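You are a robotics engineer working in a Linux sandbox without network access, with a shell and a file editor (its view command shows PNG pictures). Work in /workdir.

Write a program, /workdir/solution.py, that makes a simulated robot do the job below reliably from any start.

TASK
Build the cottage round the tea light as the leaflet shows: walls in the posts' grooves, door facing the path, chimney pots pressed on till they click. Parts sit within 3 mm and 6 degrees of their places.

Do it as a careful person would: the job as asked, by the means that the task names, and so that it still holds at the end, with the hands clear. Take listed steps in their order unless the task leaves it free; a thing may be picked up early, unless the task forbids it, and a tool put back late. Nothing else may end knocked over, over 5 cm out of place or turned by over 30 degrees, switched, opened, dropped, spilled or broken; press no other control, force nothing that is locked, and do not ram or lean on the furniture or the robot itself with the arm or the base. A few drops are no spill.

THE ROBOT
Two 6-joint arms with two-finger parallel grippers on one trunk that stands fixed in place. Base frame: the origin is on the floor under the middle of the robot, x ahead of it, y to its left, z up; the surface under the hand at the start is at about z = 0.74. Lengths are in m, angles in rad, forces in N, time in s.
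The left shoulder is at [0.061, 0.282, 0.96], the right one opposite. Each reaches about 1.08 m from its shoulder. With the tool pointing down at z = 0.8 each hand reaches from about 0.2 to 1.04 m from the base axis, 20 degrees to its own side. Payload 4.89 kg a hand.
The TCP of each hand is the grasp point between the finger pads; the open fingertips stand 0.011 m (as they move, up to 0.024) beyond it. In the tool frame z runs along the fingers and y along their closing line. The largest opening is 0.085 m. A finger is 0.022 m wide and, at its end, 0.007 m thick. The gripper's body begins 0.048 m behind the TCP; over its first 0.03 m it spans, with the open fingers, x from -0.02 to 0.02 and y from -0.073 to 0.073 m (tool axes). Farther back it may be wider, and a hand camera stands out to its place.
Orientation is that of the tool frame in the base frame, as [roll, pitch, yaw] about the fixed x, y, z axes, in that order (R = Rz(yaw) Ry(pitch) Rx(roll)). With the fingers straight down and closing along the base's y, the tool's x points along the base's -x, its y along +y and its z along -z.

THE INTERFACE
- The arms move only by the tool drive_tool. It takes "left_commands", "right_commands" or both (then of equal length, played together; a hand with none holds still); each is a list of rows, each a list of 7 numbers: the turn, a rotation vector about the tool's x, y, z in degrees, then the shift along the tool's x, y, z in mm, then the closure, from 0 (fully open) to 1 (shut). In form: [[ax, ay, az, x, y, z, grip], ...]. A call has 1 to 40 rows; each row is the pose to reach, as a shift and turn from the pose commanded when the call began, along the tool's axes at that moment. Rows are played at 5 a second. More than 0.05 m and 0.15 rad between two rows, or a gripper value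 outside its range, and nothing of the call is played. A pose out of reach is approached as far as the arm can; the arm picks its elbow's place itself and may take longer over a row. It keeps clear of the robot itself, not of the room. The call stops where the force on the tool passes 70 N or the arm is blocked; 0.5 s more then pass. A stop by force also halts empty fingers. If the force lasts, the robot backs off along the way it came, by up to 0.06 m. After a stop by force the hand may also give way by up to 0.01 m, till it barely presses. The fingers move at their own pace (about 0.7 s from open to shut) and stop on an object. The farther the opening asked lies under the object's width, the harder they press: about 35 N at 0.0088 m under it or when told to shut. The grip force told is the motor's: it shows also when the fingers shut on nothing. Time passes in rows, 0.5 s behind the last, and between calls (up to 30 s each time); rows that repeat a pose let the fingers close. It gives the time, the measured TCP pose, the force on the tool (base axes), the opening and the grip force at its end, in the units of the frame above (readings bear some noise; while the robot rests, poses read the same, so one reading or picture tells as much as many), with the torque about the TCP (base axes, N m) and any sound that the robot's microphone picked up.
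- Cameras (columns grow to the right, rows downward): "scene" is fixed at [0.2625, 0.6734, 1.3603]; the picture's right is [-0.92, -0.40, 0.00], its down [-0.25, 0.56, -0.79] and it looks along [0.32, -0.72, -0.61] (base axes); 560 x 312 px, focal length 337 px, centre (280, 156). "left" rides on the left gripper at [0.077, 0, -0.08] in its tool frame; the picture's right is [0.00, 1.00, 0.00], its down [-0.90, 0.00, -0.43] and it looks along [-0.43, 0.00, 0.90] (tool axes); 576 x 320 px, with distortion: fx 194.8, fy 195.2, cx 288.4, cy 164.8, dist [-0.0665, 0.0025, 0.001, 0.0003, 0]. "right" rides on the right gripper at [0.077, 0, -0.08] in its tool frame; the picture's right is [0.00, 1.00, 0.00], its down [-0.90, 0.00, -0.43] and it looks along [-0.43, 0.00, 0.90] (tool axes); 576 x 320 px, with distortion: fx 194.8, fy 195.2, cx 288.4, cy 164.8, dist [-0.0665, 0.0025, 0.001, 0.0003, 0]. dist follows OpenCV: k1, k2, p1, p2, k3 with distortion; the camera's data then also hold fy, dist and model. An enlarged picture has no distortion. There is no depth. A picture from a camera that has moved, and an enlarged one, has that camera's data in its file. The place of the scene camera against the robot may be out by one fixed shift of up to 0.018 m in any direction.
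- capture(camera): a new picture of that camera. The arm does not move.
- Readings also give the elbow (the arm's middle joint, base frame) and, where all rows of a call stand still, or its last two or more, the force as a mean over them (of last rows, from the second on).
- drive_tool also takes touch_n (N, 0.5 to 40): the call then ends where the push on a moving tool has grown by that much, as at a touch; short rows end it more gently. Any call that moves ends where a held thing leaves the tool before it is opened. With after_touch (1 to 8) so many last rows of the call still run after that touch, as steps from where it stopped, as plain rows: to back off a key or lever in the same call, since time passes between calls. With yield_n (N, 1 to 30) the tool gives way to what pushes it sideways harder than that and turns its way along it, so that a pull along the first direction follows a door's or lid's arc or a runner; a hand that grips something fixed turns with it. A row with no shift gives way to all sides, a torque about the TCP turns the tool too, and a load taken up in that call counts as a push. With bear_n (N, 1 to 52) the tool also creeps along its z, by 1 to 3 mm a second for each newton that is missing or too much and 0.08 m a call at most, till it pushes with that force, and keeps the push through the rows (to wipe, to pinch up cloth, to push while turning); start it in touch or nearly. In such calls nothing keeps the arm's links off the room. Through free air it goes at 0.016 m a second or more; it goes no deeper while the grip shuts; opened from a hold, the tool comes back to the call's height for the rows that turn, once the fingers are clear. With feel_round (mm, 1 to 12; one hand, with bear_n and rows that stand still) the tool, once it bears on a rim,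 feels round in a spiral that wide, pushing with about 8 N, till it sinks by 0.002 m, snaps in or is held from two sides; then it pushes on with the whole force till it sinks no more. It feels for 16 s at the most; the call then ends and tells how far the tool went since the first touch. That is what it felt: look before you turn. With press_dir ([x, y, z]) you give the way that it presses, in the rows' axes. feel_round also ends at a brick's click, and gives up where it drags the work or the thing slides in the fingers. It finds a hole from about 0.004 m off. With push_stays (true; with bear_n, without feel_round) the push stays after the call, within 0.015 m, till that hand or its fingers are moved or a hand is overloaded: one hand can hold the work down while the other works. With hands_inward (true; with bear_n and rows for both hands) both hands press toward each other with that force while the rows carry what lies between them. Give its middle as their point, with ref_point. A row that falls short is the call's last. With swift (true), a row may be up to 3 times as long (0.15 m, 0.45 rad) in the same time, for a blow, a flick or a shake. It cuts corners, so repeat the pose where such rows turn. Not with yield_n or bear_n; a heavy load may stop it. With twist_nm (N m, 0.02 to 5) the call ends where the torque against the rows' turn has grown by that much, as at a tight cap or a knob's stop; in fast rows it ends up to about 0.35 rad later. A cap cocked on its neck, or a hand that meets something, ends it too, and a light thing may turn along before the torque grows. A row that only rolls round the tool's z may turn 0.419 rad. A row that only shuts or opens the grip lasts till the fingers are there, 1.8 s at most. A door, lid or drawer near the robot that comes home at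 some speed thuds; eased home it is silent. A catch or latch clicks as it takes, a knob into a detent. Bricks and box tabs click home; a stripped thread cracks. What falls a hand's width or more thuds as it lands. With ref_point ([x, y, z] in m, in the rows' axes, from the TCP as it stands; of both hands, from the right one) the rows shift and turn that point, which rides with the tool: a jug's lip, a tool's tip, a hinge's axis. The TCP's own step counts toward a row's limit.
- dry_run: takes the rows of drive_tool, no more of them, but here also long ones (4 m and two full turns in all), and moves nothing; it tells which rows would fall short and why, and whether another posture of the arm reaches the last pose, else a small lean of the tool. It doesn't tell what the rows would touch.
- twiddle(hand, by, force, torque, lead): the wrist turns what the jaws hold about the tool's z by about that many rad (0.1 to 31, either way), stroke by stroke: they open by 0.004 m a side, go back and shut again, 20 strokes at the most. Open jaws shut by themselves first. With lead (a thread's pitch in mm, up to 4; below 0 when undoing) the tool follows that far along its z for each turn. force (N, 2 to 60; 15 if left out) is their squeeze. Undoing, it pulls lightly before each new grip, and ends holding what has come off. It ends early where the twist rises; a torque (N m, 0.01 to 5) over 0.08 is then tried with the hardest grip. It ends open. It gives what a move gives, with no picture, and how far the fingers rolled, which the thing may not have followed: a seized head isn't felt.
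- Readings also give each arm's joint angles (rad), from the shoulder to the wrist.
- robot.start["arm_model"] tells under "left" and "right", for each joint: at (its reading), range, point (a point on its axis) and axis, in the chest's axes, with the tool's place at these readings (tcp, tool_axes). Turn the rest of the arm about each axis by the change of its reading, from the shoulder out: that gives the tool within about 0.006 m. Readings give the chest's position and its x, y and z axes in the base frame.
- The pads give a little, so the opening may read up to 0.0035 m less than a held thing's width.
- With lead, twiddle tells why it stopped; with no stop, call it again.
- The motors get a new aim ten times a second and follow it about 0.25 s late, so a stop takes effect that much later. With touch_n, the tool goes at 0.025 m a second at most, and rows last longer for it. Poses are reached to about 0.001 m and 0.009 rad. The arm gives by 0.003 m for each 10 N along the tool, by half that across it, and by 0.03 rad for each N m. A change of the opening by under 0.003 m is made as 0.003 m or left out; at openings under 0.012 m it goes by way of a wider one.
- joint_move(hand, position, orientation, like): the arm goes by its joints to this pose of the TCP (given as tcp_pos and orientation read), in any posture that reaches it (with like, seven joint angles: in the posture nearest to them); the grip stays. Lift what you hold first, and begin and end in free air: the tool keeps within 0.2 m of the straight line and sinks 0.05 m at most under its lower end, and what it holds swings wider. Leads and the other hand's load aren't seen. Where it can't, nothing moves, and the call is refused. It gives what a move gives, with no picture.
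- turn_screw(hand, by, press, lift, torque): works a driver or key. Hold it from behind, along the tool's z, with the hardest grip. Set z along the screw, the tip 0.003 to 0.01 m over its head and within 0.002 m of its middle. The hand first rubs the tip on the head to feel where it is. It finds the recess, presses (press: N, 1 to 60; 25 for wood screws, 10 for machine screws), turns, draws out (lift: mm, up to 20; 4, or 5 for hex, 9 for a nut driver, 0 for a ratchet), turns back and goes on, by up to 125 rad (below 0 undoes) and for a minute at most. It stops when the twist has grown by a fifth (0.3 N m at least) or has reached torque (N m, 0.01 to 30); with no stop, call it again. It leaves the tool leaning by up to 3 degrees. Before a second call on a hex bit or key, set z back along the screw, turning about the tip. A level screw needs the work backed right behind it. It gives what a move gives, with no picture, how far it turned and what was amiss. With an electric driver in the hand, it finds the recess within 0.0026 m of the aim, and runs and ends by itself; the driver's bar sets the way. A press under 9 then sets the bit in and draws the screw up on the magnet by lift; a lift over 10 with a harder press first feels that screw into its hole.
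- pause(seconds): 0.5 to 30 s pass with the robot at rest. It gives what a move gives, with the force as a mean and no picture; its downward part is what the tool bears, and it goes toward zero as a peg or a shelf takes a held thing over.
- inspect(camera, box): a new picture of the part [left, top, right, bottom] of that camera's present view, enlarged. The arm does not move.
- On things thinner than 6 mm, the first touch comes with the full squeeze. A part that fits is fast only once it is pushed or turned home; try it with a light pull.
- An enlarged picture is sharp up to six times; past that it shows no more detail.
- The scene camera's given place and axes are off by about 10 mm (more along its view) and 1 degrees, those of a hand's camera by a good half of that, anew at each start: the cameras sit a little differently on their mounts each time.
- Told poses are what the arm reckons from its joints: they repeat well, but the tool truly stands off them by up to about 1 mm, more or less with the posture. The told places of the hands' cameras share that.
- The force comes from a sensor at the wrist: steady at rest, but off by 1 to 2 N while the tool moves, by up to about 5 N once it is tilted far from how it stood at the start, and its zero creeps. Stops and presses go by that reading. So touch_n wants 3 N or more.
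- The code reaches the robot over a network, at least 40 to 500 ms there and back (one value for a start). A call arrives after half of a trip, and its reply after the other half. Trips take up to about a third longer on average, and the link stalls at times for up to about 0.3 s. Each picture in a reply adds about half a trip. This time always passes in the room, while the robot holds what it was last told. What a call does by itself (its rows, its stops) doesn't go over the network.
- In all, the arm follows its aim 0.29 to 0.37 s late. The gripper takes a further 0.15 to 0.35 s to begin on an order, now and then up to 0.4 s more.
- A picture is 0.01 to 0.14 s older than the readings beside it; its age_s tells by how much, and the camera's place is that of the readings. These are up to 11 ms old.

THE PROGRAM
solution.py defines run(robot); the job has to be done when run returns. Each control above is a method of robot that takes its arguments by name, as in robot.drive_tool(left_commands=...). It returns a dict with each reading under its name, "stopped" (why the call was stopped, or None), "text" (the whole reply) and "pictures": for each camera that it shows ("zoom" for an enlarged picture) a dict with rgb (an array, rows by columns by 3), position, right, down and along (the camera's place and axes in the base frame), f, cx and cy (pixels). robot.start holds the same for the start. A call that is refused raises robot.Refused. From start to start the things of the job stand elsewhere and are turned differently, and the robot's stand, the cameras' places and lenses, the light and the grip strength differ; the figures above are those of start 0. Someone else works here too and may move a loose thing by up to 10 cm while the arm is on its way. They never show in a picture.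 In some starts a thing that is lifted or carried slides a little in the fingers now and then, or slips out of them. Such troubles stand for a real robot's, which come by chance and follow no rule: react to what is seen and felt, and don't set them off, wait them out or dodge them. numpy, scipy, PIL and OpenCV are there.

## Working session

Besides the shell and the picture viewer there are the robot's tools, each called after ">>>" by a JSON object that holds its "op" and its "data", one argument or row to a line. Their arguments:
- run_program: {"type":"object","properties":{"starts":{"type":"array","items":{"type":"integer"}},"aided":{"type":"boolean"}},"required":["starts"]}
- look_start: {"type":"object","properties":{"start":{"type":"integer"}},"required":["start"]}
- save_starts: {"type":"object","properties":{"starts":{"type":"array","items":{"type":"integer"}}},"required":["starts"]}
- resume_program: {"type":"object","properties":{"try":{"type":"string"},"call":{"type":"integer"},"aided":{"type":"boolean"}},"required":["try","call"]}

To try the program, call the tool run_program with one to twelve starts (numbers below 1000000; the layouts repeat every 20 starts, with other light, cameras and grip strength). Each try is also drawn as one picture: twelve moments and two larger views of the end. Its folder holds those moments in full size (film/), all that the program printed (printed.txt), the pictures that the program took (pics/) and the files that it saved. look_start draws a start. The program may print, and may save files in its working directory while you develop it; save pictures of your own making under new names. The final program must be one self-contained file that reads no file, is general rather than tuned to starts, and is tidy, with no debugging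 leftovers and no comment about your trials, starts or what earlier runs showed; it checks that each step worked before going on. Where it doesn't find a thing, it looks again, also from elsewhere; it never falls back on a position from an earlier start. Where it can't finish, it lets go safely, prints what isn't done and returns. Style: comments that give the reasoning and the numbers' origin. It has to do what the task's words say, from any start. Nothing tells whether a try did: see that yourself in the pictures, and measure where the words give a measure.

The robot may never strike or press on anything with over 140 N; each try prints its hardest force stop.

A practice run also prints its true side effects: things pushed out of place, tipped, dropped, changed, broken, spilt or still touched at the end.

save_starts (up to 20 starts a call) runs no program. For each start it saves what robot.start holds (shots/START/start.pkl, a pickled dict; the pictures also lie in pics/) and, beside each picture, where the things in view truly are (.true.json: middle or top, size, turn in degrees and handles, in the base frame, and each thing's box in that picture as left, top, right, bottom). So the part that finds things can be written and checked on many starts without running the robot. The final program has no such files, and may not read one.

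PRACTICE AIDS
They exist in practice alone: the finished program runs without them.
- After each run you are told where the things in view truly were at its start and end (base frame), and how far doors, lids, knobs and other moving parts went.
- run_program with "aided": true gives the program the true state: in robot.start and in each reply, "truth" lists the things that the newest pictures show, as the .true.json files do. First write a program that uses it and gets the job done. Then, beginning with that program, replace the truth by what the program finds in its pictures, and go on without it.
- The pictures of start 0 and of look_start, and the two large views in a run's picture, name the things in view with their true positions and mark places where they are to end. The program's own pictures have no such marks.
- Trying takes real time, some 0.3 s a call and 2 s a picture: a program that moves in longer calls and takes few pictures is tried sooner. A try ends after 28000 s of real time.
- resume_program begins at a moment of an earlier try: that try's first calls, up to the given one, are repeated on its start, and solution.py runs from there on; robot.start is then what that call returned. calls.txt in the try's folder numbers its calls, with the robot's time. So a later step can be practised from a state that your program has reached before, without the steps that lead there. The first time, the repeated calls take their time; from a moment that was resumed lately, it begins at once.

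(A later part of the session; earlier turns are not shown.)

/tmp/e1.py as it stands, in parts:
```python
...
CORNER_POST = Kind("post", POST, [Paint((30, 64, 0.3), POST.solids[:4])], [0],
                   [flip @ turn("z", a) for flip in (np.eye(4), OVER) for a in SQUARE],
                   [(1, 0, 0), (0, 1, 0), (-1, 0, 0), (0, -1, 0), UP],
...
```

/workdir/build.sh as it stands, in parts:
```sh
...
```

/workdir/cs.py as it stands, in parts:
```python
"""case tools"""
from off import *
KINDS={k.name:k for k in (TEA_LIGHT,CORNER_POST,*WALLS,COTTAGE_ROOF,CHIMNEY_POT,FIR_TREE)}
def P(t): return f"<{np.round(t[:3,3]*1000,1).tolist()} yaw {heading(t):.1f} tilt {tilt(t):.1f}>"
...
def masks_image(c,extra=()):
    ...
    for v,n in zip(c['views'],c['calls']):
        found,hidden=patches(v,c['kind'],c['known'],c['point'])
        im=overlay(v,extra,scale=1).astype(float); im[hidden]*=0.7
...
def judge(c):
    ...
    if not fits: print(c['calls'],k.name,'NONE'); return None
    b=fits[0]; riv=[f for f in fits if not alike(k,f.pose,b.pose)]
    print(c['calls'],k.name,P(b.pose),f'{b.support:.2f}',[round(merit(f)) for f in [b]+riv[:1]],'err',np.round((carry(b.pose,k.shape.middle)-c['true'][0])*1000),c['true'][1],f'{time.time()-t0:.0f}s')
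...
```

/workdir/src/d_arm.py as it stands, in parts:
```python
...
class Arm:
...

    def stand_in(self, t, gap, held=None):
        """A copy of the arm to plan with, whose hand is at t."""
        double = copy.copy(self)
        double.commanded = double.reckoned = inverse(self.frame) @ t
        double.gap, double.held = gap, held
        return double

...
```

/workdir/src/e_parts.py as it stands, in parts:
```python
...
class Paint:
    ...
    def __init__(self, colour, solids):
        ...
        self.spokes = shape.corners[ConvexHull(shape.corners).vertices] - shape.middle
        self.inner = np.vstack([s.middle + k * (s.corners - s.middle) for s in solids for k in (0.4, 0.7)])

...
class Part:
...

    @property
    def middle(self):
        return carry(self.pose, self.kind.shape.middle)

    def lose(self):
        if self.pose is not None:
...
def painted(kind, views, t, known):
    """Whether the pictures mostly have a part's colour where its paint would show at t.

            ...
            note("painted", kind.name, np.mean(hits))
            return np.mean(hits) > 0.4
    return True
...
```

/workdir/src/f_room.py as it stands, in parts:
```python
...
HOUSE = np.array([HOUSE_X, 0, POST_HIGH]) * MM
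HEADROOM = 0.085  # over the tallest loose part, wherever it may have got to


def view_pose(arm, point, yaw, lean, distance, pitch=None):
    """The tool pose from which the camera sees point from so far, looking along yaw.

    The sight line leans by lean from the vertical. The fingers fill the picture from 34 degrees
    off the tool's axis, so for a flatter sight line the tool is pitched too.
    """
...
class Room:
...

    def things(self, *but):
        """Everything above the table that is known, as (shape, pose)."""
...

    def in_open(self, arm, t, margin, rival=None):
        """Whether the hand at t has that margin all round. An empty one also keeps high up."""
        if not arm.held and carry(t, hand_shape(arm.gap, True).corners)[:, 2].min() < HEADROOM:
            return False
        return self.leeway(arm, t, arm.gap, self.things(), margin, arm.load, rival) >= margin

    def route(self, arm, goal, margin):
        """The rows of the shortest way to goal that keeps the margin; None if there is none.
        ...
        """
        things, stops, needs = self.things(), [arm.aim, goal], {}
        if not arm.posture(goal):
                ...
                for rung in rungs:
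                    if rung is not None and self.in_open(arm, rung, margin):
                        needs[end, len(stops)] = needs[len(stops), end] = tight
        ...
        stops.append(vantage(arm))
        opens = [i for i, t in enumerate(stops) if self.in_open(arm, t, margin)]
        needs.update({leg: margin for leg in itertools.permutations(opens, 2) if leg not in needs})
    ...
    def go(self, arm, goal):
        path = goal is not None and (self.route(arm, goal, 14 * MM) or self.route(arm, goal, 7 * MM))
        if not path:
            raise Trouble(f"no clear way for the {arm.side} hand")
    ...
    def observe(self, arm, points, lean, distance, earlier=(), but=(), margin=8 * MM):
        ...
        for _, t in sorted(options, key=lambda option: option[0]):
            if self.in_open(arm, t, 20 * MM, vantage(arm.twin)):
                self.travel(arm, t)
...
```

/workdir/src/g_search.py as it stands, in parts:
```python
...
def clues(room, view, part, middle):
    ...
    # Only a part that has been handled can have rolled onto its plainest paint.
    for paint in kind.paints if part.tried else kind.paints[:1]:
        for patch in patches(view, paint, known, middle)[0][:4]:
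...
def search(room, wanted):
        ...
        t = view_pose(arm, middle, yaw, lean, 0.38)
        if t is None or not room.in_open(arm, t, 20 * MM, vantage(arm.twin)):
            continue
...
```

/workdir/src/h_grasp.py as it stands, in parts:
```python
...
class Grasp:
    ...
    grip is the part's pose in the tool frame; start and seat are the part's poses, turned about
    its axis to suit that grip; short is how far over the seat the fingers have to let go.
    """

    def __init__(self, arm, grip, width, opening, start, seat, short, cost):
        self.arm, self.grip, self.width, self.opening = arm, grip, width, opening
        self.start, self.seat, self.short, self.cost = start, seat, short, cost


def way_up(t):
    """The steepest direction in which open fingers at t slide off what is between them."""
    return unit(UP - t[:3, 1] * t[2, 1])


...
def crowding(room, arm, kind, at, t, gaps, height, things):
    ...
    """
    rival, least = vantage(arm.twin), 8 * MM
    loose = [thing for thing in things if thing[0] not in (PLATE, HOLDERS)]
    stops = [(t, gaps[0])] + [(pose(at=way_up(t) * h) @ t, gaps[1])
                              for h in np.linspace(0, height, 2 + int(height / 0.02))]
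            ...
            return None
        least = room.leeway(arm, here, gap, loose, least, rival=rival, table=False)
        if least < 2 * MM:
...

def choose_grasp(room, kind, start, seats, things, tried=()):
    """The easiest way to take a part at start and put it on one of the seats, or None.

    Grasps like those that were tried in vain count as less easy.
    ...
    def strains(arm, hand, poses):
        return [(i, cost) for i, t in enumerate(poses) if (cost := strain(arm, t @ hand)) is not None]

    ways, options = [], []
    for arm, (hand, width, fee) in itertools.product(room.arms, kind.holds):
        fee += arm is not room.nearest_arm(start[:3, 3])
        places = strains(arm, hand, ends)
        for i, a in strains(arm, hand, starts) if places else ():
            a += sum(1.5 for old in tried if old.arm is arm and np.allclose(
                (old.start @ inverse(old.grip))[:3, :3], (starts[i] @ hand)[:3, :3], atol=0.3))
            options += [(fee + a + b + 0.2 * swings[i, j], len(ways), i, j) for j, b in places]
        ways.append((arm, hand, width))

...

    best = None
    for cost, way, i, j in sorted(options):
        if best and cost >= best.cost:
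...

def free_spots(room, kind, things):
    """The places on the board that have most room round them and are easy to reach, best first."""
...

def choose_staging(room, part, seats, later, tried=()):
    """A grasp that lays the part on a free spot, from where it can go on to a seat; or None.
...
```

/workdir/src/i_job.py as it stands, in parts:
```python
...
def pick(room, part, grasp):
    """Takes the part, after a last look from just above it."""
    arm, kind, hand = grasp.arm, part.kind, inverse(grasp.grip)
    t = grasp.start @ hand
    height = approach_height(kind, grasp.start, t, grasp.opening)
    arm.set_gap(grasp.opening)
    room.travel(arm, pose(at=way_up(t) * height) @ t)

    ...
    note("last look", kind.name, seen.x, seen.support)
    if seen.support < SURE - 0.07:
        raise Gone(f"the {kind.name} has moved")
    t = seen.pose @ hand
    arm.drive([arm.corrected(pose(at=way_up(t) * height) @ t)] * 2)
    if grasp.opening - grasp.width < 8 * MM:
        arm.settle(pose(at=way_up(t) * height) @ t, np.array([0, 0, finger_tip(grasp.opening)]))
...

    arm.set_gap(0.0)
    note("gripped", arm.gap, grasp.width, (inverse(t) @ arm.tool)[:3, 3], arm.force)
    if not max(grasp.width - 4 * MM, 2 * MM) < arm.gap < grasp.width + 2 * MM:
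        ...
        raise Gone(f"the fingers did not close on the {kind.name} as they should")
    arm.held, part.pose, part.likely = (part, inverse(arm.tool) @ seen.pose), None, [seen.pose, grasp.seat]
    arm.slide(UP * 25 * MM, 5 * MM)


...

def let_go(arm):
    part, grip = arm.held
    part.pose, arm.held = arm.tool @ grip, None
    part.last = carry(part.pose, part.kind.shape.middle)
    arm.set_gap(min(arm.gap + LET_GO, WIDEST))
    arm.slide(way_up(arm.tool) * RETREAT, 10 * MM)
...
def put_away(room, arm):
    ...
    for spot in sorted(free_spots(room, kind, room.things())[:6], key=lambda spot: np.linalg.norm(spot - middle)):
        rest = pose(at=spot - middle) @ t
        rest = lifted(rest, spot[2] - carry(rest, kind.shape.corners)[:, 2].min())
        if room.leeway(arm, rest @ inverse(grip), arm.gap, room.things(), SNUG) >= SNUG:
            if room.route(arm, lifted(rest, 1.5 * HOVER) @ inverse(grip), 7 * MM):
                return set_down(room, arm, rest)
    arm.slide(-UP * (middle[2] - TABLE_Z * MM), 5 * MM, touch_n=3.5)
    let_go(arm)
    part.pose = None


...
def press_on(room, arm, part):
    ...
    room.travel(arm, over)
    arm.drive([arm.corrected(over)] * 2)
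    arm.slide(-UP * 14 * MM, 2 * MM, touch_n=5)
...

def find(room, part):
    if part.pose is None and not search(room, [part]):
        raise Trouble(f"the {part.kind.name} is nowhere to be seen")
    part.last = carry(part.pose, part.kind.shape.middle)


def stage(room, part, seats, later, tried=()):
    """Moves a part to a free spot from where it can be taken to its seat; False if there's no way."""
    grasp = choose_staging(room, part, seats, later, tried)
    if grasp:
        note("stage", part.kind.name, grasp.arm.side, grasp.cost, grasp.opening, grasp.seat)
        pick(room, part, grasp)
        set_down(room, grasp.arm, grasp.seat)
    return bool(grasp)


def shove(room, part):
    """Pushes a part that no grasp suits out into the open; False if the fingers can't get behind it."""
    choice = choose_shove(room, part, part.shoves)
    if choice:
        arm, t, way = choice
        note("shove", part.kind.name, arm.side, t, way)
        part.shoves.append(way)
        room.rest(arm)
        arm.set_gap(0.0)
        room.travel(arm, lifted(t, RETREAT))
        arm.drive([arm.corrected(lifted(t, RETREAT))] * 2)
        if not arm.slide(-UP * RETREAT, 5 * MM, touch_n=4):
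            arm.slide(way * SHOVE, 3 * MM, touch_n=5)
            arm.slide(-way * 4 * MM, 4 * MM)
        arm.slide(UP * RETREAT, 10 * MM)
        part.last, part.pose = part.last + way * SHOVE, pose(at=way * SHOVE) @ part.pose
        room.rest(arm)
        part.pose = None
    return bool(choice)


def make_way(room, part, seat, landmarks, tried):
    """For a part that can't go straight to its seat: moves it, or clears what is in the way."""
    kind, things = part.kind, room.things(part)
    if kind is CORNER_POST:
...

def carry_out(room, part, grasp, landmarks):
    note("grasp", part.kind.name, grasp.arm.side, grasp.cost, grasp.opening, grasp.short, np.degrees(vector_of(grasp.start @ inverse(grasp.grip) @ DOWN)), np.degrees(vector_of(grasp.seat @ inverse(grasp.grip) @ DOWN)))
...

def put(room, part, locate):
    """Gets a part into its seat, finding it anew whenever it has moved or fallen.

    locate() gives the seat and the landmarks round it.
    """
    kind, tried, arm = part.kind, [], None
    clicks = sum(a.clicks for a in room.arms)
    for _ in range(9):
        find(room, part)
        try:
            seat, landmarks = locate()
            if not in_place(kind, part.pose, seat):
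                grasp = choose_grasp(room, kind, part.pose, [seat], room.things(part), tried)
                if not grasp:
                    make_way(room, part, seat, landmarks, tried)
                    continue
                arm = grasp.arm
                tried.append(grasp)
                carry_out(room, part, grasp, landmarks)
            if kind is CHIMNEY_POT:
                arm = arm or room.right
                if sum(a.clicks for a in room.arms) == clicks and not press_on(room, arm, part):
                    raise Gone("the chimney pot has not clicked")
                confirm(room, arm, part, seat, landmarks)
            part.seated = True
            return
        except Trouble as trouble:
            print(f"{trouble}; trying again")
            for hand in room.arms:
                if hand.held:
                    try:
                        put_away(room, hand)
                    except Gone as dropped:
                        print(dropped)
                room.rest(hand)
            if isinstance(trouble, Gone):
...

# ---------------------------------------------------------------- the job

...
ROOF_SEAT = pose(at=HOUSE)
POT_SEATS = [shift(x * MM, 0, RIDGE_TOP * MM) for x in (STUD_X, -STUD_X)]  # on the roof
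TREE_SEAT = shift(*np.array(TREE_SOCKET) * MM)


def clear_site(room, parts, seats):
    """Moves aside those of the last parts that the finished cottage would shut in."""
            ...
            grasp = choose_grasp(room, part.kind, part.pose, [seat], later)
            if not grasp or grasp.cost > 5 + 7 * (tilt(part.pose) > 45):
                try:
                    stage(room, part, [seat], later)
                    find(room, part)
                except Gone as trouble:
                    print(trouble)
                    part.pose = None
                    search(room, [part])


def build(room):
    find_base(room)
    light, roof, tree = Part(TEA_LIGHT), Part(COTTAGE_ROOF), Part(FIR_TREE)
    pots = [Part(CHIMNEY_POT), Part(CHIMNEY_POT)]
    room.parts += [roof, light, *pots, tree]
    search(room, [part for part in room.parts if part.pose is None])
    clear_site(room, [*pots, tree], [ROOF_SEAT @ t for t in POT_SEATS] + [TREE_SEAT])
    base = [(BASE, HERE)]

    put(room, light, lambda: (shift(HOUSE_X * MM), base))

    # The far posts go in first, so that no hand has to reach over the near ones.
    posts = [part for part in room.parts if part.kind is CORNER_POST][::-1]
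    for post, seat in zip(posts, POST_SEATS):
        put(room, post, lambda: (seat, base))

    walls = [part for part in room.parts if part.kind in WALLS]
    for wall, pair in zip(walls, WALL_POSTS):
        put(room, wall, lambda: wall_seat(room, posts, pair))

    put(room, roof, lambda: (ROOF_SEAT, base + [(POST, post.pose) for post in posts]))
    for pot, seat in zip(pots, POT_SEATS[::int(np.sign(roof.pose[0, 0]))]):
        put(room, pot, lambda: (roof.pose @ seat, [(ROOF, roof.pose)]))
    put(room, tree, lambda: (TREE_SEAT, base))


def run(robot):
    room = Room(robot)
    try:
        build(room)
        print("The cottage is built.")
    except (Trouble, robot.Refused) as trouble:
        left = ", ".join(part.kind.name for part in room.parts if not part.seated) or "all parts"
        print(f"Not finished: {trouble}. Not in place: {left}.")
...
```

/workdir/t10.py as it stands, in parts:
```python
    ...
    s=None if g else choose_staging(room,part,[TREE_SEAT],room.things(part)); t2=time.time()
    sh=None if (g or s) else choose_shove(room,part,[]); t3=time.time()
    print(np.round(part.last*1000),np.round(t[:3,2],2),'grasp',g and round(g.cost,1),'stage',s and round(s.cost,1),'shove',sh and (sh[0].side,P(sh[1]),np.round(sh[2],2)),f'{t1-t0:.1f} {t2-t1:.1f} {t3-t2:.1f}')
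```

```bash
cd /workdir && cat > /tmp/e3.py <<'EOF'
from ed import sub
sub('f','''    def in_open(self, arm, t, margin, rival=None):
''','''    def in_open(self, arm, t, margin, things, rival=None):
''')
sub('f','return self.leeway(arm, t, arm.gap, self.things(), margin, arm.load, rival) >= margin','return self.leeway(arm, t, arm.gap, things, margin, arm.load, rival) >= margin')
sub('f','def route(self, arm, goal, margin):','def route(self, arm, goal, margin, things):')
sub('f','things, stops, needs = self.things(), [arm.aim, goal], {}','stops, needs = [arm.aim, goal], {}')
sub('f','self.in_open(arm, rung, margin)','self.in_open(arm, rung, margin, things)')
sub('f','self.in_open(arm, t, margin)]','self.in_open(arm, t, margin, things)]')
sub('f','''        path = goal is not None and (self.route(arm, goal, 14 * MM) or self.route(arm, goal, 7 * MM))
''','''        things = self.things()
        path = goal is not None and (self.route(arm, goal, 2 * MARGIN, things)
                                     or self.route(arm, goal, MARGIN, things))
''')
sub('f','self.in_open(arm, t, 20 * MM, vantage(arm.twin))','self.in_open(arm, t, 3 * MARGIN, self.things(), vantage(arm.twin))')
sub('g','room.in_open(arm, t, 20 * MM, vantage(arm.twin))','room.in_open(arm, t, 3 * MARGIN, room.things(), vantage(arm.twin))')
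sub('f','''HEADROOM = 0.085  # over the tallest loose part, wherever it may have got to
''','''HEADROOM = 0.085  # over the tallest loose part, wherever it may have got to
MARGIN = 7 * MM  # least room round a hand that travels; twice that where there is a choice


def movable(things):
    """Those of the things that a touch would shift."""
    return [thing for thing in things if thing[0] not in (PLATE, HOLDERS)]
''')
sub('d','''    def stand_in(self, t, gap, held=None):
        """A copy of the arm to plan with, whose hand is at t."""
        double = copy.copy(self)
        double.commanded = double.reckoned = inverse(self.frame) @ t
        double.gap, double.held = gap, held
''','''    def stand_in(self, t, gap, held=None, twin=None):
        """A copy of the arm to plan with, whose hand is at t."""
        double = copy.copy(self)
        double.commanded = double.reckoned = inverse(self.frame) @ t
        double.gap, double.held, double.twin = gap, held, twin
''')

s=open('/workdir/src/h_grasp.py').read()
s=s.replace('''    its axis to suit that grip; short is how far over the seat the fingers have to let go.
    """

    def __init__(self, arm, grip, width, opening, start, seat, short, cost):
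        self.arm, self.grip, self.width, self.opening = arm, grip, width, opening
        self.start, self.seat, self.short, self.cost = start, seat, short, cost
''','''    its axis to suit that grip; short is how far over the seat the fingers have to let go.
    """

    def __init__(self, arm, grip, width, opening, start, seat, short, cost):
        self.arm, self.grip, self.width, self.opening = arm, grip, width, opening
        self.start, self.seat, self.short, self.cost = start, seat, short, cost
        self.tool = start @ inverse(grip)
        self.lift = None  # the first move with the part in hand

    def turned_like(self, arm, t):
        return arm is self.arm and np.allclose(self.tool[:3, :3], t[:3, :3], atol=0.3)
''')
s=s.replace('''    rival, least = vantage(arm.twin), 8 * MM
    loose = [thing for thing in things if thing[0] not in (PLATE, HOLDERS)]
''','''    rival, least = vantage(arm.twin), 8 * MM
''').replace('least = room.leeway(arm, here, gap, loose, least, rival=rival, table=False)','least = room.leeway(arm, here, gap, movable(things), least, rival=rival, table=False)')
s=s.replace('''def choose_grasp(room, kind, start, seats, things, tried=()):
    """The easiest way to take a part at start and put it on one of the seats, or None.
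''','''def grasps(room, kind, start, seats, things, tried=()):
    """The ways to take a part at start and put it on one of the seats, the easiest first.
''')
s=s.replace('''        fee += arm is not room.nearest_arm(start[:3, 3])
''','''        # The farther an arm reaches across the robot's middle, the nearer it comes to the other.
        fee += np.clip(-arm.sign * (inverse(arm.frame) @ start)[1, 3] / 0.15, 0, None) ** 2
        fee += arm is not room.nearest_arm(start[:3, 3])
''')
s=s.replace('''            a += sum(1.5 for old in tried if old.arm is arm and np.allclose(
                (old.start @ inverse(old.grip))[:3, :3], (starts[i] @ hand)[:3, :3], atol=0.3))
            options += [(fee + a + b + 0.2 * swings[i, j], len(ways), i, j) for j, b in places]
''','''            a += sum(2 for old in tried if old.turned_like(arm, starts[i] @ hand))
            options += [(fee + a + b + 0.2 * swings[i, j], False, len(ways), i, j) for j, b in places]
''')
a=s.index('    best = None\n    for cost, way, i, j in sorted(options)'); b=s.index('def free_spots(')
s=s[:a]+'''    # Crowding is slow to work out, so it is added only to the options that come to the top.
    heapq.heapify(options)
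    while options:
        cost, added, way, i, j = heapq.heappop(options)
        if at_pick(way, i) and at_place(way, j):
            (arm, hand, width), (tight, opening), (tighter, short) = ways[way], at_pick(way, i), at_place(way, j)
            if added:
                yield Grasp(arm, inverse(hand), width, opening, starts[i], ends[j], short, cost)
            else:
                heapq.heappush(options, (cost + tight + tighter, True, way, i, j))


def lifts(room, kind, grasp, things):
    """First moves that take the part clear: straight up or, under an overhang, aslant."""
    floors = [(thing, kind.shape.clearance(grasp.start, [thing], 3 * MM) - 1.5 * MM) for thing in things]
    slants = [turn("z", bearing)[:3, 0] * 35 * MM + UP * high * MM
              for high in (25, 6) for bearing in range(0, 360, 45)]

    def clear(move):
        return (all(kind.shape.clearance(move @ grasp.start, [thing], floor) >= floor for thing, floor in floors)
                and room.leeway(grasp.arm, move @ grasp.tool, grasp.width, things, SNUG,
                                rival=vantage(grasp.arm.twin)) >= SNUG)

    return (lift for lift in [UP * 25 * MM] + slants if all(clear(pose(at=lift * k / 4)) for k in range(1, 5)))


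def choose_grasp(room, kind, start, seats, things, tried=()):
    """The easiest grasp with clear ways to the part and on to the seat, or None."""
    def way(arm, a, b, gap, held, obstacles):
        idle = arm.twin.stand_in(vantage(arm.twin), WIDEST)
        return room.route(arm.stand_in(a, gap, held, idle), b, MARGIN + 1 * MM, obstacles)

    blocked = []
    for grasp in grasps(room, kind, start, seats, things, tried):
        arm, t, hand = grasp.arm, grasp.tool, inverse(grasp.grip)
        if any(other.turned_like(arm, t) for other in blocked):
            continue
        above = pose(at=way_up(t) * approach_height(kind, grasp.start, t, grasp.opening)) @ t
        if way(arm, vantage(arm), above, grasp.opening, None, things + [(kind.shape, start)]):
            for grasp.lift in itertools.islice(lifts(room, kind, grasp, things), 4):
                if way(arm, pose(at=grasp.lift) @ t, lifted(grasp.seat, kind.entry + HOVER) @ hand,
                       grasp.width, (Part(kind), grasp.grip), things):
                    return grasp
        blocked.append(grasp)
        if len(blocked) == 8:
            break
    return None


'''+s[b:]
a=s.index('def choose_staging(')
s=s[:a]+'''def resting(kind, t, spot):
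    """The pose t, moved without a turn so that the part rests on the spot."""
    t = pose(at=spot - carry(t, kind.shape.middle)) @ t
    return lifted(t, spot[2] - carry(t, kind.shape.corners)[:, 2].min())


def choose_staging(room, part, seats, later):
    """A grasp that lays the part on a free spot, from where it can go on to a seat; or None.

    later are the things that will stand round it by then.
    """
    kind, things, near = part.kind, room.things(part), room.nearest_arm(part.middle)
    lies = [turn("z", yaw) @ pose(rot_onto(up, UP)) for up in kind.ups
            for yaw in ([0] if kind.round and abs(up[2]) == 1 else SQUARE)]
    spots = sorted(free_spots(room, kind, things + later), key=lambda spot: room.nearest_arm(spot) is not near)
    for spot in spots[:4]:
        options = []
        for rest in (resting(kind, t, spot) for t in lies):
            there = next(grasps(room, kind, part.pose, [rest], things, part.tried), None)
            onward = there and next(grasps(room, kind, rest, seats, later), None)
            if onward:
                options.append((there.cost + onward.cost, rest))
        for _, rest in sorted(options, key=lambda option: option[0])[:4]:
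            grasp = choose_grasp(room, kind, part.pose, [rest], things, part.tried)
            if grasp and choose_grasp(room, kind, rest, seats, later):
                return grasp
    return None


def choose_shove(room, part):
    """(arm, tool pose to begin at, push) that slides a part into the open with shut fingers; or None.

    Pushes along an earlier one, either way, count as less good.
    """
    shape, things, fingers = part.kind.shape, room.things(part), hand_shape(0.0)
    loose, middle, heights = movable(things), part.middle, carry(part.pose, shape.corners)[:, 2]
    touching = shape.clearance(part.pose, things, 0.0) - 1.5 * MM
    options = []
    for bearing, length in itertools.product(range(0, 360, 30), (45 * MM, 80 * MM)):
        push = turn("z", bearing)[:3, 0] * length
        moved = [pose(at=push * k / 6) @ part.pose for k in range(1, 7)]
        if all(shape.clearance(t, things, 0.0) > touching for t in moved):
            gain = shape.clearance(moved[-1], loose, 0.06) + shape.clearance(moved[-1], LOW, 0.02) - 0.2 * length
            gain -= 0.03 * (ground(middle + 1.5 * push) < BOARD_Z * MM)
            gain -= 0.02 * sum(abs(unit(push) @ unit(old)) > 0.7 for old in part.shoves)
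            for arm, yaw, pitch in itertools.product(room.arms, SQUARE, (0, 25, -25)):
                down = turn("z", bearing + yaw) @ turn("y", pitch) @ DOWN
                cost = strain(arm, pose(at=middle) @ down)
                if cost is not None:
                    cost += 2 * (arm is not room.nearest_arm(middle)) - gain / (10 * MM)
                    options += [(cost + fee, arm, down, push, gap) for gap, fee in ((6 * MM, 0), (3 * MM, 3))]

    for _, arm, down, push, gap in sorted(options, key=lambda option: option[0]):
        def room_at(t):
            rival = vantage(arm.twin)
            return (room.leeway(arm, t, 0.0, LOW, SNUG, rival=rival) >= SNUG
                    and room.leeway(arm, t, 0.0, loose, gap, rival=rival, table=False) >= gap)

        for z in np.arange(heights.min() + 2 * MM, heights.max() - 1.5 * MM, 4 * MM):
            t = pose(at=np.r_[middle[:2], z] - lowest_point(down, 0.0)) @ down
            if fingers.clearance(t, [(shape, part.pose)], 0.0) > -2 * MM:
                break
            while fingers.clearance(t, [(shape, part.pose)], 3 * MM) < 3 * MM:
                t = pose(at=-unit(push) * 2 * MM) @ t
            stops = [pose(at=push * k + UP * h) @ t for k in (0, 1, 0.5, 0.25, 0.75) for h in (0, 0.025, 0.05)]
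            if all(map(room_at, stops)) and fingers.clearance(lifted(t, 0.02), [(shape, part.pose)], SNUG) >= SNUG:
                return arm, t, push
    return None
'''
open('/workdir/src/h_grasp.py','w').write(s)
EOF
python3 /tmp/e3.py
```

```text
(no output)
```

```bash
cd /workdir && cat > /tmp/e4.py <<'EOF'
from ed import sub
sub('i','''    arm, kind, hand = grasp.arm, part.kind, inverse(grasp.grip)
    t = grasp.start @ hand
    height = approach_height(kind, grasp.start, t, grasp.opening)
    arm.set_gap(grasp.opening)
''','''    arm, kind, t = grasp.arm, part.kind, grasp.tool
    height = approach_height(kind, grasp.start, t, grasp.opening)
    part.tried.append(grasp)
    arm.set_gap(grasp.opening)
''')
sub('i','''    if seen.support < SURE - 0.07:
        raise Gone(f"the {kind.name} has moved")
    t = seen.pose @ hand
    arm.drive([arm.corrected(pose(at=way_up(t) * height) @ t)] * 2)
''','''    if seen.support < SURE - 0.03:
        raise Gone(f"the {kind.name} has moved")
    part.pose, t = seen.pose, seen.pose @ inverse(grasp.grip)
    arm.correct(pose(at=way_up(t) * height) @ t)
''')
sub('i','''    arm.set_gap(0.0)
    note("gripped"''','''    arm.set_gap(max(0.0, grasp.width - 11 * MM))  # the full squeeze comes at 9 mm under the width
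    note("gripped"''')
sub('i','''    arm.held, part.pose, part.likely = (part, inverse(arm.tool) @ seen.pose), None, [seen.pose, grasp.seat]
    arm.slide(UP * 25 * MM, 5 * MM)
''','''    arm.held, part.seat = (part, inverse(arm.tool) @ seen.pose), grasp.seat
    part.lose()
    arm.slide(grasp.lift, 5 * MM)
''')
sub('i','''    part.pose, arm.held = arm.tool @ grip, None
    part.last = carry(part.pose, part.kind.shape.middle)
''','''    part.pose, arm.held = arm.tool @ grip, None
''')
sub('i','''    let_go(arm)
    room.rest(arm)
    part.pose = None
''','''    let_go(arm)
    room.rest(arm)
    part.lose()
''')
sub('i','''        rest = pose(at=spot - middle) @ t
        rest = lifted(rest, spot[2] - carry(rest, kind.shape.corners)[:, 2].min())
        if room.leeway(arm, rest @ inverse(grip), arm.gap, room.things(), SNUG) >= SNUG:
            if room.route(arm, lifted(rest, 1.5 * HOVER) @ inverse(grip), 7 * MM):
                return set_down(room, arm, rest)
    arm.slide(-UP * (middle[2] - TABLE_Z * MM), 5 * MM, touch_n=3.5)
    let_go(arm)
    part.pose = None
''','''        for lie in (t, on_ground(kind, t)):
            rest = resting(kind, lie, spot)
            if (room.leeway(arm, rest @ inverse(grip), arm.gap, room.things(), SNUG) >= SNUG
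                    and room.route(arm, lifted(rest, 1.5 * HOVER) @ inverse(grip), MARGIN, room.things())):
                return set_down(room, arm, rest)
    arm.slide(-UP * (middle[2] - TABLE_Z * MM), 5 * MM, touch_n=3.5)
    let_go(arm)
    part.lose()


def recover(room):
    """Empties the hands and draws both arms back, as far as that can be done."""
    for arm in room.arms:
        for step in ([put_away] if arm.held else []) + [Room.rest]:
            try:
                step(room, arm)
            except Trouble as trouble:
                print(f"{trouble}, while drawing back")
''')
sub('i','arm.drive([arm.corrected(over)] * 2)','arm.correct(over)')
s=open('/workdir/src/i_job.py').read()
a=s.index('def find(room, part):'); b=s.index('def carry_out(')
s=s[:a]+'''def find(room, part):
    if part.pose is None and not search(room, [part]):
        raise Trouble(f"the {part.kind.name} is nowhere to be seen")


def stage(room, part, seats, later):
    """Moves a part to a free spot from where it can be taken to its seat; False if there's no way."""
    grasp = choose_staging(room, part, seats, later)
    if grasp:
        note("stage", part.kind.name, grasp.arm.side, grasp.cost, grasp.opening, grasp.seat)
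        pick(room, part, grasp)
        set_down(room, grasp.arm, grasp.seat)
    return bool(grasp)


def shove(room, part):
    """Pushes a part that no grasp suits out into the open; False if the fingers can't get behind it."""
    choice = choose_shove(room, part)
    if choice:
        arm, t, push = choice
        note("shove", part.kind.name, arm.side, t, push)
        part.shoves.append(push)
        room.rest(arm)
        arm.set_gap(0.0)
        room.travel(arm, lifted(t, RETREAT))
        arm.correct(lifted(t, RETREAT))
        if not arm.slide(-UP * RETREAT, 5 * MM, touch_n=4):
            arm.slide(push, 3 * MM, touch_n=5)
            part.pose = pose(at=(arm.tool - t)[:3, 3]) @ part.pose
            arm.slide(-unit(push) * 4 * MM, 4 * MM)
        arm.slide(UP * RETREAT, 10 * MM)
        room.rest(arm)
        part.lose()
    return bool(choice)


def make_way(room, part, seat, landmarks):
    """For a part that can't go straight to its seat: moves it, or clears what is in the way."""
    kind, things = part.kind, room.things(part)
    if kind is CORNER_POST:
        # The socket is square, so the post can wait in it with its grooves turned the wrong way.
        grasp = choose_grasp(room, kind, part.pose, [seat @ turn("z", a) for a in SQUARE], things, part.tried)
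        if grasp:
            return carry_out(room, part, grasp, landmarks)
    if stage(room, part, [seat], things):
        return None
    loose = [p for p in room.parts if p.kind.round and not p.seated and p is not part and p.pose is not None]
    for other in sorted(loose, key=lambda p: np.linalg.norm(p.middle - part.middle))[:2]:
        if np.linalg.norm(other.middle - part.middle) < 0.13 and stage(room, other, [other.pose], room.things(other)):
            return find(room, other)
    if not shove(room, part):
        raise Gone(f"the {kind.name} lies where the hands can't take it")


'''+s[b:]
a=s.index('def put(room'); b=s.index('# ---------------------------------------------------------------- the job')
s=s[:a]+'''def put(room, part, locate):
    """Gets a part into its seat, finding it anew whenever it has moved or fallen.

    locate() gives the seat and the landmarks round it.
    """
    kind, clicks = part.kind, room.clicks
    for _ in range(12):
        # A loose part that has been lost sight of would be run into, or be taken for this one.
        for other in room.parts:
            if not other.seated:
                find(room, other)
        try:
            seat, landmarks = locate()
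            if not in_place(kind, part.pose, seat):
                grasp = choose_grasp(room, kind, part.pose, [seat], room.things(part), part.tried)
                if not grasp:
                    make_way(room, part, seat, landmarks)
                    continue
                carry_out(room, part, grasp, landmarks)
            if kind is CHIMNEY_POT:
                arm = part.tried[-1].arm if part.tried else room.right
                if room.clicks == clicks and not press_on(room, arm, part):
                    raise Gone("the chimney pot has not clicked")
                confirm(room, arm, part, seat, landmarks)
            part.seated = True
            return
        except Trouble as trouble:
            print(f"{trouble}; trying again")
            recover(room)
            if isinstance(trouble, Gone):
                part.lose()
    raise Trouble(f"the {kind.name} could not be put in its place")


'''+s[b:]
open('/workdir/src/i_job.py','w').write(s)
sub('f','''    def things(self, *but):''','''    @property
    def clicks(self):
        return self.left.clicks + self.right.clicks

    def things(self, *but):''')
EOF
python3 /tmp/e4.py
```

```text
(no output)
```

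```bash
cd /workdir && cat > /tmp/e5.py <<'EOF'
from ed import sub
sub('i','''        # A loose part that has been lost sight of would be run into, or be taken for this one.
        for other in room.parts:
            if not other.seated:
                find(room, other)
''','''        if part.pose is None and not search(room, [part]):
            raise Trouble(f"the {kind.name} is nowhere to be seen")
''')
sub('i','''def find(room, part):
    if part.pose is None and not search(room, [part]):
        raise Trouble(f"the {part.kind.name} is nowhere to be seen")


''','')
sub('i','''def shove(room, part):''','''def move_aside(room, part, seat, later):
    """Stages a part whose turn has not come yet, and finds it again; False if there's no way."""
    try:
        if not stage(room, part, [seat], later):
            return False
    except Trouble as trouble:
        print(trouble)
        recover(room)
        part.lose()
    search(room, [part])
    return True


def shove(room, part):''')
s=open('/workdir/src/i_job.py').read()
a=s.index('    if kind is CORNER_POST:\n        # The socket is square'); b=s.index('def carry_out(')
s=s[:a]+'''    if kind is CORNER_POST:
        # The socket is square, so the post can wait in it with its grooves turned the wrong way.
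        grasp = choose_grasp(room, kind, part.pose, [seat @ turn("z", a) for a in SQUARE], things, part.tried)
        if grasp:
            carry_out(room, part, grasp, landmarks)
            return
    beside = [other for other in room.parts if other.kind.round and not other.seated and other is not part
              and other.pose is not None and np.linalg.norm(other.middle - part.middle) < 0.13]
    beside.sort(key=lambda other: np.linalg.norm(other.middle - part.middle))
    if not (stage(room, part, [seat], things)
            or any(move_aside(room, other, other.pose, room.things(other)) for other in beside[:2])
            or shove(room, part)):
        raise Gone(f"the {kind.name} lies where the hands can't take it")


'''+s[b:]
a=s.index('            if not grasp or grasp.cost > 5 + 7')
s=s[:a]+'''            if not grasp or grasp.cost > 5 + 7 * (tilt(part.pose) > 45):
                move_aside(room, part, seat, later)


def mind_roof(room, roof, pots, locate):
    """Looks whether the roof still sits right, and else puts it back. Clicked pots ride along."""
    recover(room)
    try:
        confirm(room, room.right, roof, *locate())
    except Gone as trouble:
        print(trouble)
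        riders = [pot for pot in pots if pot.seated]
        for part in [roof] + riders:
            part.lose()
        roof.seated = False
        put(room, roof, locate)
        for pot in riders:
            pot.pose = stud_seat(roof.pose, pot.last[0] > HOUSE[0])


def build(room):
    find_base(room)
    light, roof, tree = Part(TEA_LIGHT), Part(COTTAGE_ROOF), Part(FIR_TREE)
    pots = [Part(CHIMNEY_POT), Part(CHIMNEY_POT)]
    room.parts += [roof, light, *pots, tree]
    search(room, [part for part in room.parts if part.pose is None])
    clear_site(room, [*pots, tree], [stud_seat(ROOF_SEAT, True), stud_seat(ROOF_SEAT, False), TREE_SEAT])
    base = [(BASE, HERE)]

    put(room, light, lambda: (shift(HOUSE_X * MM), base))

    # The far posts go in first, so that no hand has to reach over the near ones.
    posts = [part for part in room.parts if part.kind is CORNER_POST][::-1]
    for post, seat in zip(posts, POST_SEATS):
        put(room, post, lambda: (seat, base))

    walls = [part for part in room.parts if part.kind in WALLS]
    for wall, pair in zip(walls, WALL_POSTS):
        put(room, wall, lambda: wall_seat(room, posts, pair))

    def roof_seat():
        return ROOF_SEAT, base + [(POST, post.pose) for post in posts]

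    def pot_seat(pot, far):
        if pot.tried:  # something has gone wrong close to the roof
            mind_roof(room, roof, pots, roof_seat)
        return stud_seat(roof.pose, far), [(ROOF, roof.pose)]

    put(room, roof, roof_seat)
    for pot, far in zip(pots, (True, False)):
        put(room, pot, lambda: pot_seat(pot, far))
    put(room, tree, lambda: (TREE_SEAT, base))
    mind_roof(room, roof, pots, roof_seat)


def run(robot):
    room = Room(robot)
    try:
        build(room)
        print("The cottage is built.")
    except Trouble as trouble:
        left = ", ".join(part.kind.name for part in room.parts if not part.seated) or "all parts"
        print(f"Not finished: {trouble}. Not in place: {left}.")
    recover(room)
'''
s=s.replace('''POT_SEATS = [shift(x * MM, 0, RIDGE_TOP * MM) for x in (STUD_X, -STUD_X)]  # on the roof
''','')
s=s.replace('''def clear_site(''','''def stud_seat(roof, far):
    """The seat of the far or the near chimney pot, with the roof at that pose."""
    return roof @ shift(STUD_X * MM * np.sign(roof[0, 0]) * (1 if far else -1), 0, RIDGE_TOP * MM)


def clear_site(''')
open('/workdir/src/i_job.py','w').write(s)
EOF
python3 /tmp/e5.py; ./build.sh dev; python3 -m pyflakes solution.py 2>&1 | head
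```

```text
2385 solution.py
python3.13: No module named pyflakes
```

```bash
cd /workdir && cat > /tmp/e6.py <<'EOF'
from ed import sub
sub('i','''    except Trouble as trouble:
        left =''','''    except (Trouble, robot.Refused) as trouble:
        left =''')
sub('i','''        if pot.tried:  # something has gone wrong close to the roof
''','''        if pot.tried:  # a try has failed, maybe close to the roof
''')
sub('i','''        set_down(room, grasp.arm, grasp.seat)
    return bool(grasp)
''','''        set_down(room, grasp.arm, grasp.seat)
        part.tried.remove(grasp)
    return bool(grasp)
''')
sub('g','for paint in kind.paints if part.tried else kind.paints[:1]:','for paint in kind.paints[:1] if part.seat is None else kind.paints:')
sub('h','''    def turned_like(self, arm, t):
        return arm is self.arm and np.allclose(self.tool[:3, :3], t[:3, :3], atol=0.3)
''','''    def turned_like(self, arm, t):
        """How often, in taking and in placing, this grasp has that arm's hand turned much as t."""
        return (arm is self.arm) * sum(np.abs((at @ inverse(self.grip) - t)[:3, :3]).max() < 0.3
                                       for at in (self.start, self.seat))
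''')
sub('h','''        return [(i, cost) for i, t in enumerate(poses) if (cost := strain(arm, t @ hand)) is not None]
''','''        return [(i, cost + 0.7 * sum(old.turned_like(arm, t @ hand) for old in tried))
                for i, t in enumerate(poses) if (cost := strain(arm, t @ hand)) is not None]
''')
sub('h','''            a += sum(2 for old in tried if old.turned_like(arm, starts[i] @ hand))
''','')
sub('h','''        if any(other.turned_like(arm, t) for other in blocked):
''','''        if any(old.turned_like(arm, t) and old.turned_like(arm, grasp.seat @ hand) for old in blocked):
''')
sub('/workdir/cs.py',"patches(v,c['kind'],c['known']","patches(v,c['kind'].paint,c['known']")
sub('/workdir/cs.py',"    b=fits[0];","    b=fits[0]; off.note=note=lambda *a: print('   ',*a,end=' '); painted(k,c['views'],b.pose,c['known']);")
sub('/workdir/cs.py',"from off import *","from off import *\nimport off")
sub('/workdir/t10.py',"choose_shove(room,part,[])","choose_shove(room,part)")
EOF
python3 /tmp/e6.py; ./build.sh dev; (timeout 500 python3 t10.py 0 > /tmp/t10.txt 2>&1 &) ; cat > v7.py <<'EOF'
from cs import *
for run in sys.argv[1:]:
    for c in cases(run):
        if len(c['views'])==2: judge(c)
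EOF
timeout 500 python3 v7.py 15_13 15_14 15_15 2>&1 | cut -c1-170; cat /tmp/t10.txt
```

```text
2388 solution.py
    painted tea light 1.0 [33, 35] tea light <[-176.2, -98.8, -26.4] yaw 0.3 tilt 0.4> 0.78 [65, -81] err [-0.  0. -0.] 0 2s
    painted chimney pot 0.909375 [37, 39] chimney pot <[-180.6, -218.3, -16.7] yaw 61.8 tilt 90.1> 0.73 [58, -2] err [-0. -0.  0.] 90 2s
    painted chimney pot 0.509375 [41, 43] chimney pot <[-125.2, -121.7, -14.6] yaw -3.7 tilt 0.4> 0.85 [93, -19] err [-0.  0.  0.] 0 2s
    painted fir tree 0.9671875 [45, 47] fir tree <[-96.6, -241.1, -4.9] yaw 168.6 tilt 0.6> 0.93 [36, -76] err [ 0. -0.  0.] 0 2s
    painted roof 1.0 [54, 56] roof <[12.0, 310.2, -9.0] yaw 47.3 tilt 0.1> 0.89 [113, -104] err [0. 0. 1.] 0 2s
[102, 104] tea light NONE
[112, 114] tea light NONE
[112, 116] tea light NONE
[112, 118] tea light NONE
[124, 126] tea light NONE
[124, 128] tea light NONE
[124, 130] tea light NONE
[142, 144] tea light NONE
[142, 146] tea light NONE
[142, 148] tea light NONE
    painted post 0.9761904761904762 [168, 170] post <[71.6, -65.8, 8.8] yaw 169.3 tilt 90.3> 0.76 [102, 97] err [ 1. -1. -0.] 90 5s
    painted post 1.0 [215, 217] post <[34.1, -100.3, -5.0] yaw 132.6 tilt 0.8> 0.78 [83, 44] err [ 0.  0. -1.] 1 4s
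    painted post 1.0 [263, 265] post <[-32.1, -139.6, -3.3] yaw -0.2 tilt 0.0> 0.88 [132, 88] err [ 1.  0. -1.] 0 5s
[361, 363] window wall NONE
    painted window wall 1.0 [369, 371] window wall <[-40.1, 21.2, -0.1] yaw 157.8 tilt 0.1> 0.92 [131, -89] err [-0.  0. -0.] 0 3s
    painted window wall 1.0 [391, 393] window wall <[79.4, -202.8, -12.6] yaw -0.1 tilt 90.6> 0.89 [120, 0] err [ 0.  0. -0.] 90 3s
    painted window wall 1.0 [405, 407] window wall <[19.0, -161.9, -12.5] yaw 5.3 tilt 90.3> 0.90 [126, 3] err [0. 0. 0.] 90 3s
    painted window wall 1.0 [451, 453] window wall <[149.7, 149.6, -0.6] yaw -72.3 tilt 90.1> 0.97 [156, 50] err [-1.  0.  0.] 90 3s
    painted window wall 1.0 [472, 474] window wall <[80.3, -277.0, -13.2] yaw -179.2 tilt 89.6> 0.89 [123, 1] err [-0. -0.  0.] 90 3s
    painted door wall 1.0 [525, 528] door wall <[-62.8, 7.7, 13.3] yaw 88.2 tilt 110.8> 0.91 [130, 84] err [1. 0. 0.] 111 2s
    painted door wall 1.0 [536, 538] door wall <[-63.2, 7.9, 13.0] yaw 88.1 tilt 110.7> 0.90 [122, 71] err [ 0.  0. -0.] 111 2s
    painted door wall 1.0 [544, 546] door wall <[-62.8, 8.1, 13.3] yaw 88.2 tilt 110.7> 0.93 [137, 86] err [1. 0. 0.] 111 3s
    painted roof 1.0 [589, 591] roof <[26.8, -6.8, 77.4] yaw -0.6 tilt 4.2> 0.88 [103, -49] err [-0.  1. -0.] 4 3s
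    painted chimney pot 0.984375 [630, 632] chimney pot <[-168.2, -201.8, -17.1] yaw -10.9 tilt 89.2> 0.67 [37, -20] err [0. 0. 0.] 90 2s
    painted chimney pot 0.98125 [675, 678] chimney pot <[-89.0, -116.1, 5.9] yaw -114.9 tilt 179.1> 0.71 [45, -35] err [-0. -0. -1.] 180 2s
    painted chimney pot 1.0 [698, 700] chimney pot <[9.1, -249.6, -5.9] yaw -0.8 tilt 88.2> 0.67 [36, -3] err [0. 0. 0.] 90 2s
    painted fir tree 0.9936 [753, 755] fir tree <[-78.9, -70.6, 17.3] yaw -11.3 tilt 106.2> 0.75 [48, -29] err [ 0. -0. -1.] 107 2s
    painted tea light 1.0 [33, 35] tea light <[-125.3, -383.8, -16.6] yaw 0.9 tilt 30.5> 0.79 [84, -130] err [-1. -0.  0.] 31 2s
    painted chimney pot 0.521875 [37, 39] chimney pot <[-69.8, -410.1, -25.5] yaw -0.1 tilt 0.3> 0.84 [85, -15] err [-2. -0.  0.] 0 2s
    painted chimney pot 0.5125 [41, 43] chimney pot <[-201.2, -286.8, -25.9] yaw -1.0 tilt 0.3> 0.83 [85, -16] err [-1.  0. -0.] 0 2s
    painted fir tree 1.0 [45, 47] fir tree <[-22.0, -242.4, -4.6] yaw 1.0 tilt 1.0> 0.91 [34, -86] err [-1. -0.  0.] 0 2s
    painted roof 1.0 [54, 56] roof <[-75.4, 328.0, -9.6] yaw 98.1 tilt 0.3> 0.83 [96] err [ 2. -0.  1.] 0 2s
    painted post 0.9916666666666667 [89, 91] post <[47.9, -89.2, 6.4] yaw 51.5 tilt 88.7> 0.84 [78, 63] err [-0. -0. -2.] 90 5s
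    painted post 1.0 [135, 137] post <[26.7, -75.3, 6.2] yaw -125.4 tilt 89.0> 0.83 [141, 121] err [ 1.  1. -2.] 90 4s
    painted post 0.90625 [171, 173] post <[62.1, -45.3, -4.1] yaw 90.2 tilt 1.5> 0.69 [32, -3] err [-0.  0. -5.] 0 3s
    painted tea light 1.0 [33, 35] tea light <[-159.8, -330.5, -18.0] yaw -0.1 tilt 26.4> 0.82 [87, -121] err [2. 0. 0.] 27 2s
    painted chimney pot 0.509375 [37, 39] chimney pot <[-15.1, -237.4, -14.4] yaw -160.3 tilt 0.5> 0.83 [91, -15] err [ 2. -0.  0.] 0 2s
    painted chimney pot 0.50625 [43, 45] chimney pot <[95.4, -260.1, -14.3] yaw -2.5 tilt 0.6> 0.82 [83, -19] err [1. 1. 1.] 0 2s
    painted fir tree 1.0 [47, 49] fir tree <[126.3, -306.6, -4.2] yaw 0.6 tilt 0.9> 0.92 [35, -64] err [1. 0. 1.] 0 1s
    painted roof 1.0 [54, 56] roof <[-24.2, 297.1, -9.2] yaw 52.5 tilt 0.4> 0.82 [94] err [-0.  0.  1.] 0 2s
    painted post 1.0 [101, 103] post <[83.8, -139.7, -2.7] yaw -89.2 tilt 0.2> 0.81 [89, 47] err [-0.  0. -1.] 0 4s
    painted post 0.984375 [197, 199] post <[-111.0, -169.6, -5.7] yaw 70.2 tilt 90.5> 0.87 [153, 134] err [0. 1. 0.] 90 4s
Traceback (most recent call last):
  File "/workdir/t10.py", line 24, in <module>
    room.parts=built()
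               ~~~~~^^
  File "/workdir/t10.py", line 18, in built
    for t in POT_SEATS: ps.append(Part(CHIMNEY_POT,ROOF_SEAT@t))
             ^^^^^^^^^
NameError: name 'POT_SEATS' is not defined. Did you mean: 'POST_SEATS'?
```

```bash
cd /workdir && cat > /tmp/e7.py <<'EOF'
from ed import sub
sub('e','for k in (0.4, 0.7)','for k in (0.5, 0.8)')
sub('e','return np.mean(hits) > 0.4','return np.mean(hits) > 0.3  # half of a pot can be the dark of its bore')
sub('e','''    """Whether the pictures mostly have a part's colour where its paint would show at t.''','''    """Whether the pictures have a part's colour where its paint would show at t.''')
sub('/workdir/t10.py',"for t in POT_SEATS: ps.append(Part(CHIMNEY_POT,ROOF_SEAT@t))","for t in (0,1): ps.append(Part(CHIMNEY_POT,stud_seat(ROOF_SEAT,t)))")
sub('/workdir/t10.py',"'grasp',g and round(g.cost,1),'stage',s and round(s.cost,1)","'grasp',g and (round(g.cost,1),g.lift*1000),'stage',s and (round(s.cost,1),s.lift*1000)")
EOF
python3 /tmp/e7.py; ./build.sh dev; (timeout 560 python3 t10.py 1 > /tmp/t10b.txt 2>&1 &) ; timeout 560 python3 t10.py 0 2>&1 | cut -c1-200; sleep 20; cut -c1-200 /tmp/t10b.txt
```

```text
2388 solution.py
[  11. -110.   -2.] [-0.92 -0.24 -0.29] grasp None stage None shove ('right', '<[62.9, -109.9, 19.0] yaw -90.0 tilt 180.0>', array([-0.08,  0.  ,  0.  ])) 1.6 54.1 0.5
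[-87. -59.  13.] [-0.94 -0.17 -0.29] grasp (np.float64(10.6), array([ 0.,  0., 25.])) stage None shove None 0.8 0.0 0.0
[  4. -67.  13.] [-0.96  0.02 -0.29] grasp None stage None shove None 2.7 90.9 28.8
[149.  49.  -2.] [ 0.56  0.78 -0.29] grasp None stage (np.float64(6.0), array([ 0.,  0., 25.])) shove None 0.5 5.0 0.0
[ 41. -97.  -2.] [ 0.74 -0.6  -0.29] grasp (np.float64(17.1), array([ 0.,  0., 25.])) stage None shove None 2.6 0.0 0.0
[ 126. -100.   -2.] [ 0.68  0.67 -0.29] grasp None stage (np.float64(4.3), array([ 0.,  0., 25.])) shove None 0.5 4.6 0.0
[-131.  100.   -2.] [-0.22  0.93 -0.29] grasp (np.float64(10.6), array([ 0.,  0., 25.])) stage None shove None 0.5 0.0 0.0
[  2. 115.  -2.] [ 0.96 -0.   -0.29] grasp (np.float64(14.7), array([ 0.,  0., 25.])) stage None shove None 1.7 0.0 0.0
[-51.   9.  13.] [-0.96  0.03 -0.29] grasp (np.float64(10.6), array([ 0.,  0., 25.])) stage None shove None 0.6 0.0 0.0
[ 124. -129.   -2.] [ 0.13  0.95 -0.29] grasp None stage (np.float64(2.0), array([ 0.,  0., 25.])) shove None 0.9 4.2 0.0
[-74. -47.  13.] [-0.93  0.2  -0.29] grasp (np.float64(10.6), array([ 0.,  0., 25.])) stage None shove None 0.6 0.0 0.0
[ 91. -35.  13.] [ 0.23 -0.93 -0.29] grasp None stage None shove None 1.2 54.6 39.0
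[-56.  95.  -2.] [-0.92 -0.26 -0.29] grasp (np.float64(15.2), array([ 0.,  0., 25.])) stage None shove None 1.2 0.0 0.0
[-12. 147.  -2.] [-0.15  0.94 -0.29] grasp (np.float64(15.6), array([ 0.,  0., 25.])) stage None shove None 1.6 0.0 0.0
[-46.  39.  13.] [ 0.31 -0.9  -0.29] grasp None stage (np.float64(11.4), array([ 0., 35., 25.])) shove None 2.3 14.1 0.0
[124.  86.  -2.] [ 0.94 -0.17 -0.29] grasp None stage (np.float64(3.7), array([ 0.,  0., 25.])) shove None 0.4 4.4 0.0
[130. -42.  -2.] [ 0.81  0.51 -0.29] grasp None stage None shove None 0.4 34.2 10.4
[-85.  32.  13.] [-0.23 -0.93 -0.29] grasp (np.float64(14.0), array([ 0.,  0., 25.])) stage None shove None 2.4 0.0 0.0
[-59. -39.  13.] [-0.32 -0.9  -0.29] grasp (np.float64(16.6), array([ 0.,  0., 25.])) stage None shove None 2.6 0.0 0.0
[ 24. 103.  -2.] [ 0.14  0.95 -0.29] grasp (np.float64(10.0), array([ 0.,  0., 25.])) stage None shove None 1.7 0.0 0.0
[-83. -54.  13.] [-0.89  0.35 -0.29] grasp (np.float64(10.4), array([ 0.,  0., 25.])) stage None shove None 0.7 0.0 0.0
[-64. -31.  13.] [-0.95 -0.1  -0.29] grasp (np.float64(10.6), array([ 0.,  0., 25.])) stage None shove None 0.8 0.0 0.0
[125. -86.  -2.] [-0.56  0.78 -0.29] grasp None stage (np.float64(0.9), array([ 0.,  0., 25.])) shove None 2.0 6.2 0.0
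[-69.  49.  13.] [-0.94 -0.16 -0.29] grasp (np.float64(10.6), array([ 0.,  0., 25.])) stage None shove None 0.8 0.0 0.0
[-66.  36.  13.] [ 0.01 -0.96 -0.29] grasp None stage (np.float64(10.6), array([ 0.,  0., 25.])) shove None 2.3 12.1 0.0
[-120.  -46.   -2.] [-0.59 -0.75 -0.29] grasp (np.float64(15.0), array([ 0.,  0., 25.])) stage None shove None 1.0 0.0 0.0
[-136.  -88.   -2.] [-0.8  -0.53 -0.29] grasp (np.float64(10.2), array([ 0.,  0., 25.])) stage None shove None 0.5 0.0 0.0
[-63. -63.  13.] [ 0.93 -0.22 -0.29] grasp None stage (np.float64(1.4), array([ 0.,  0., 25.])) shove None 1.1 4.8 0.0
```

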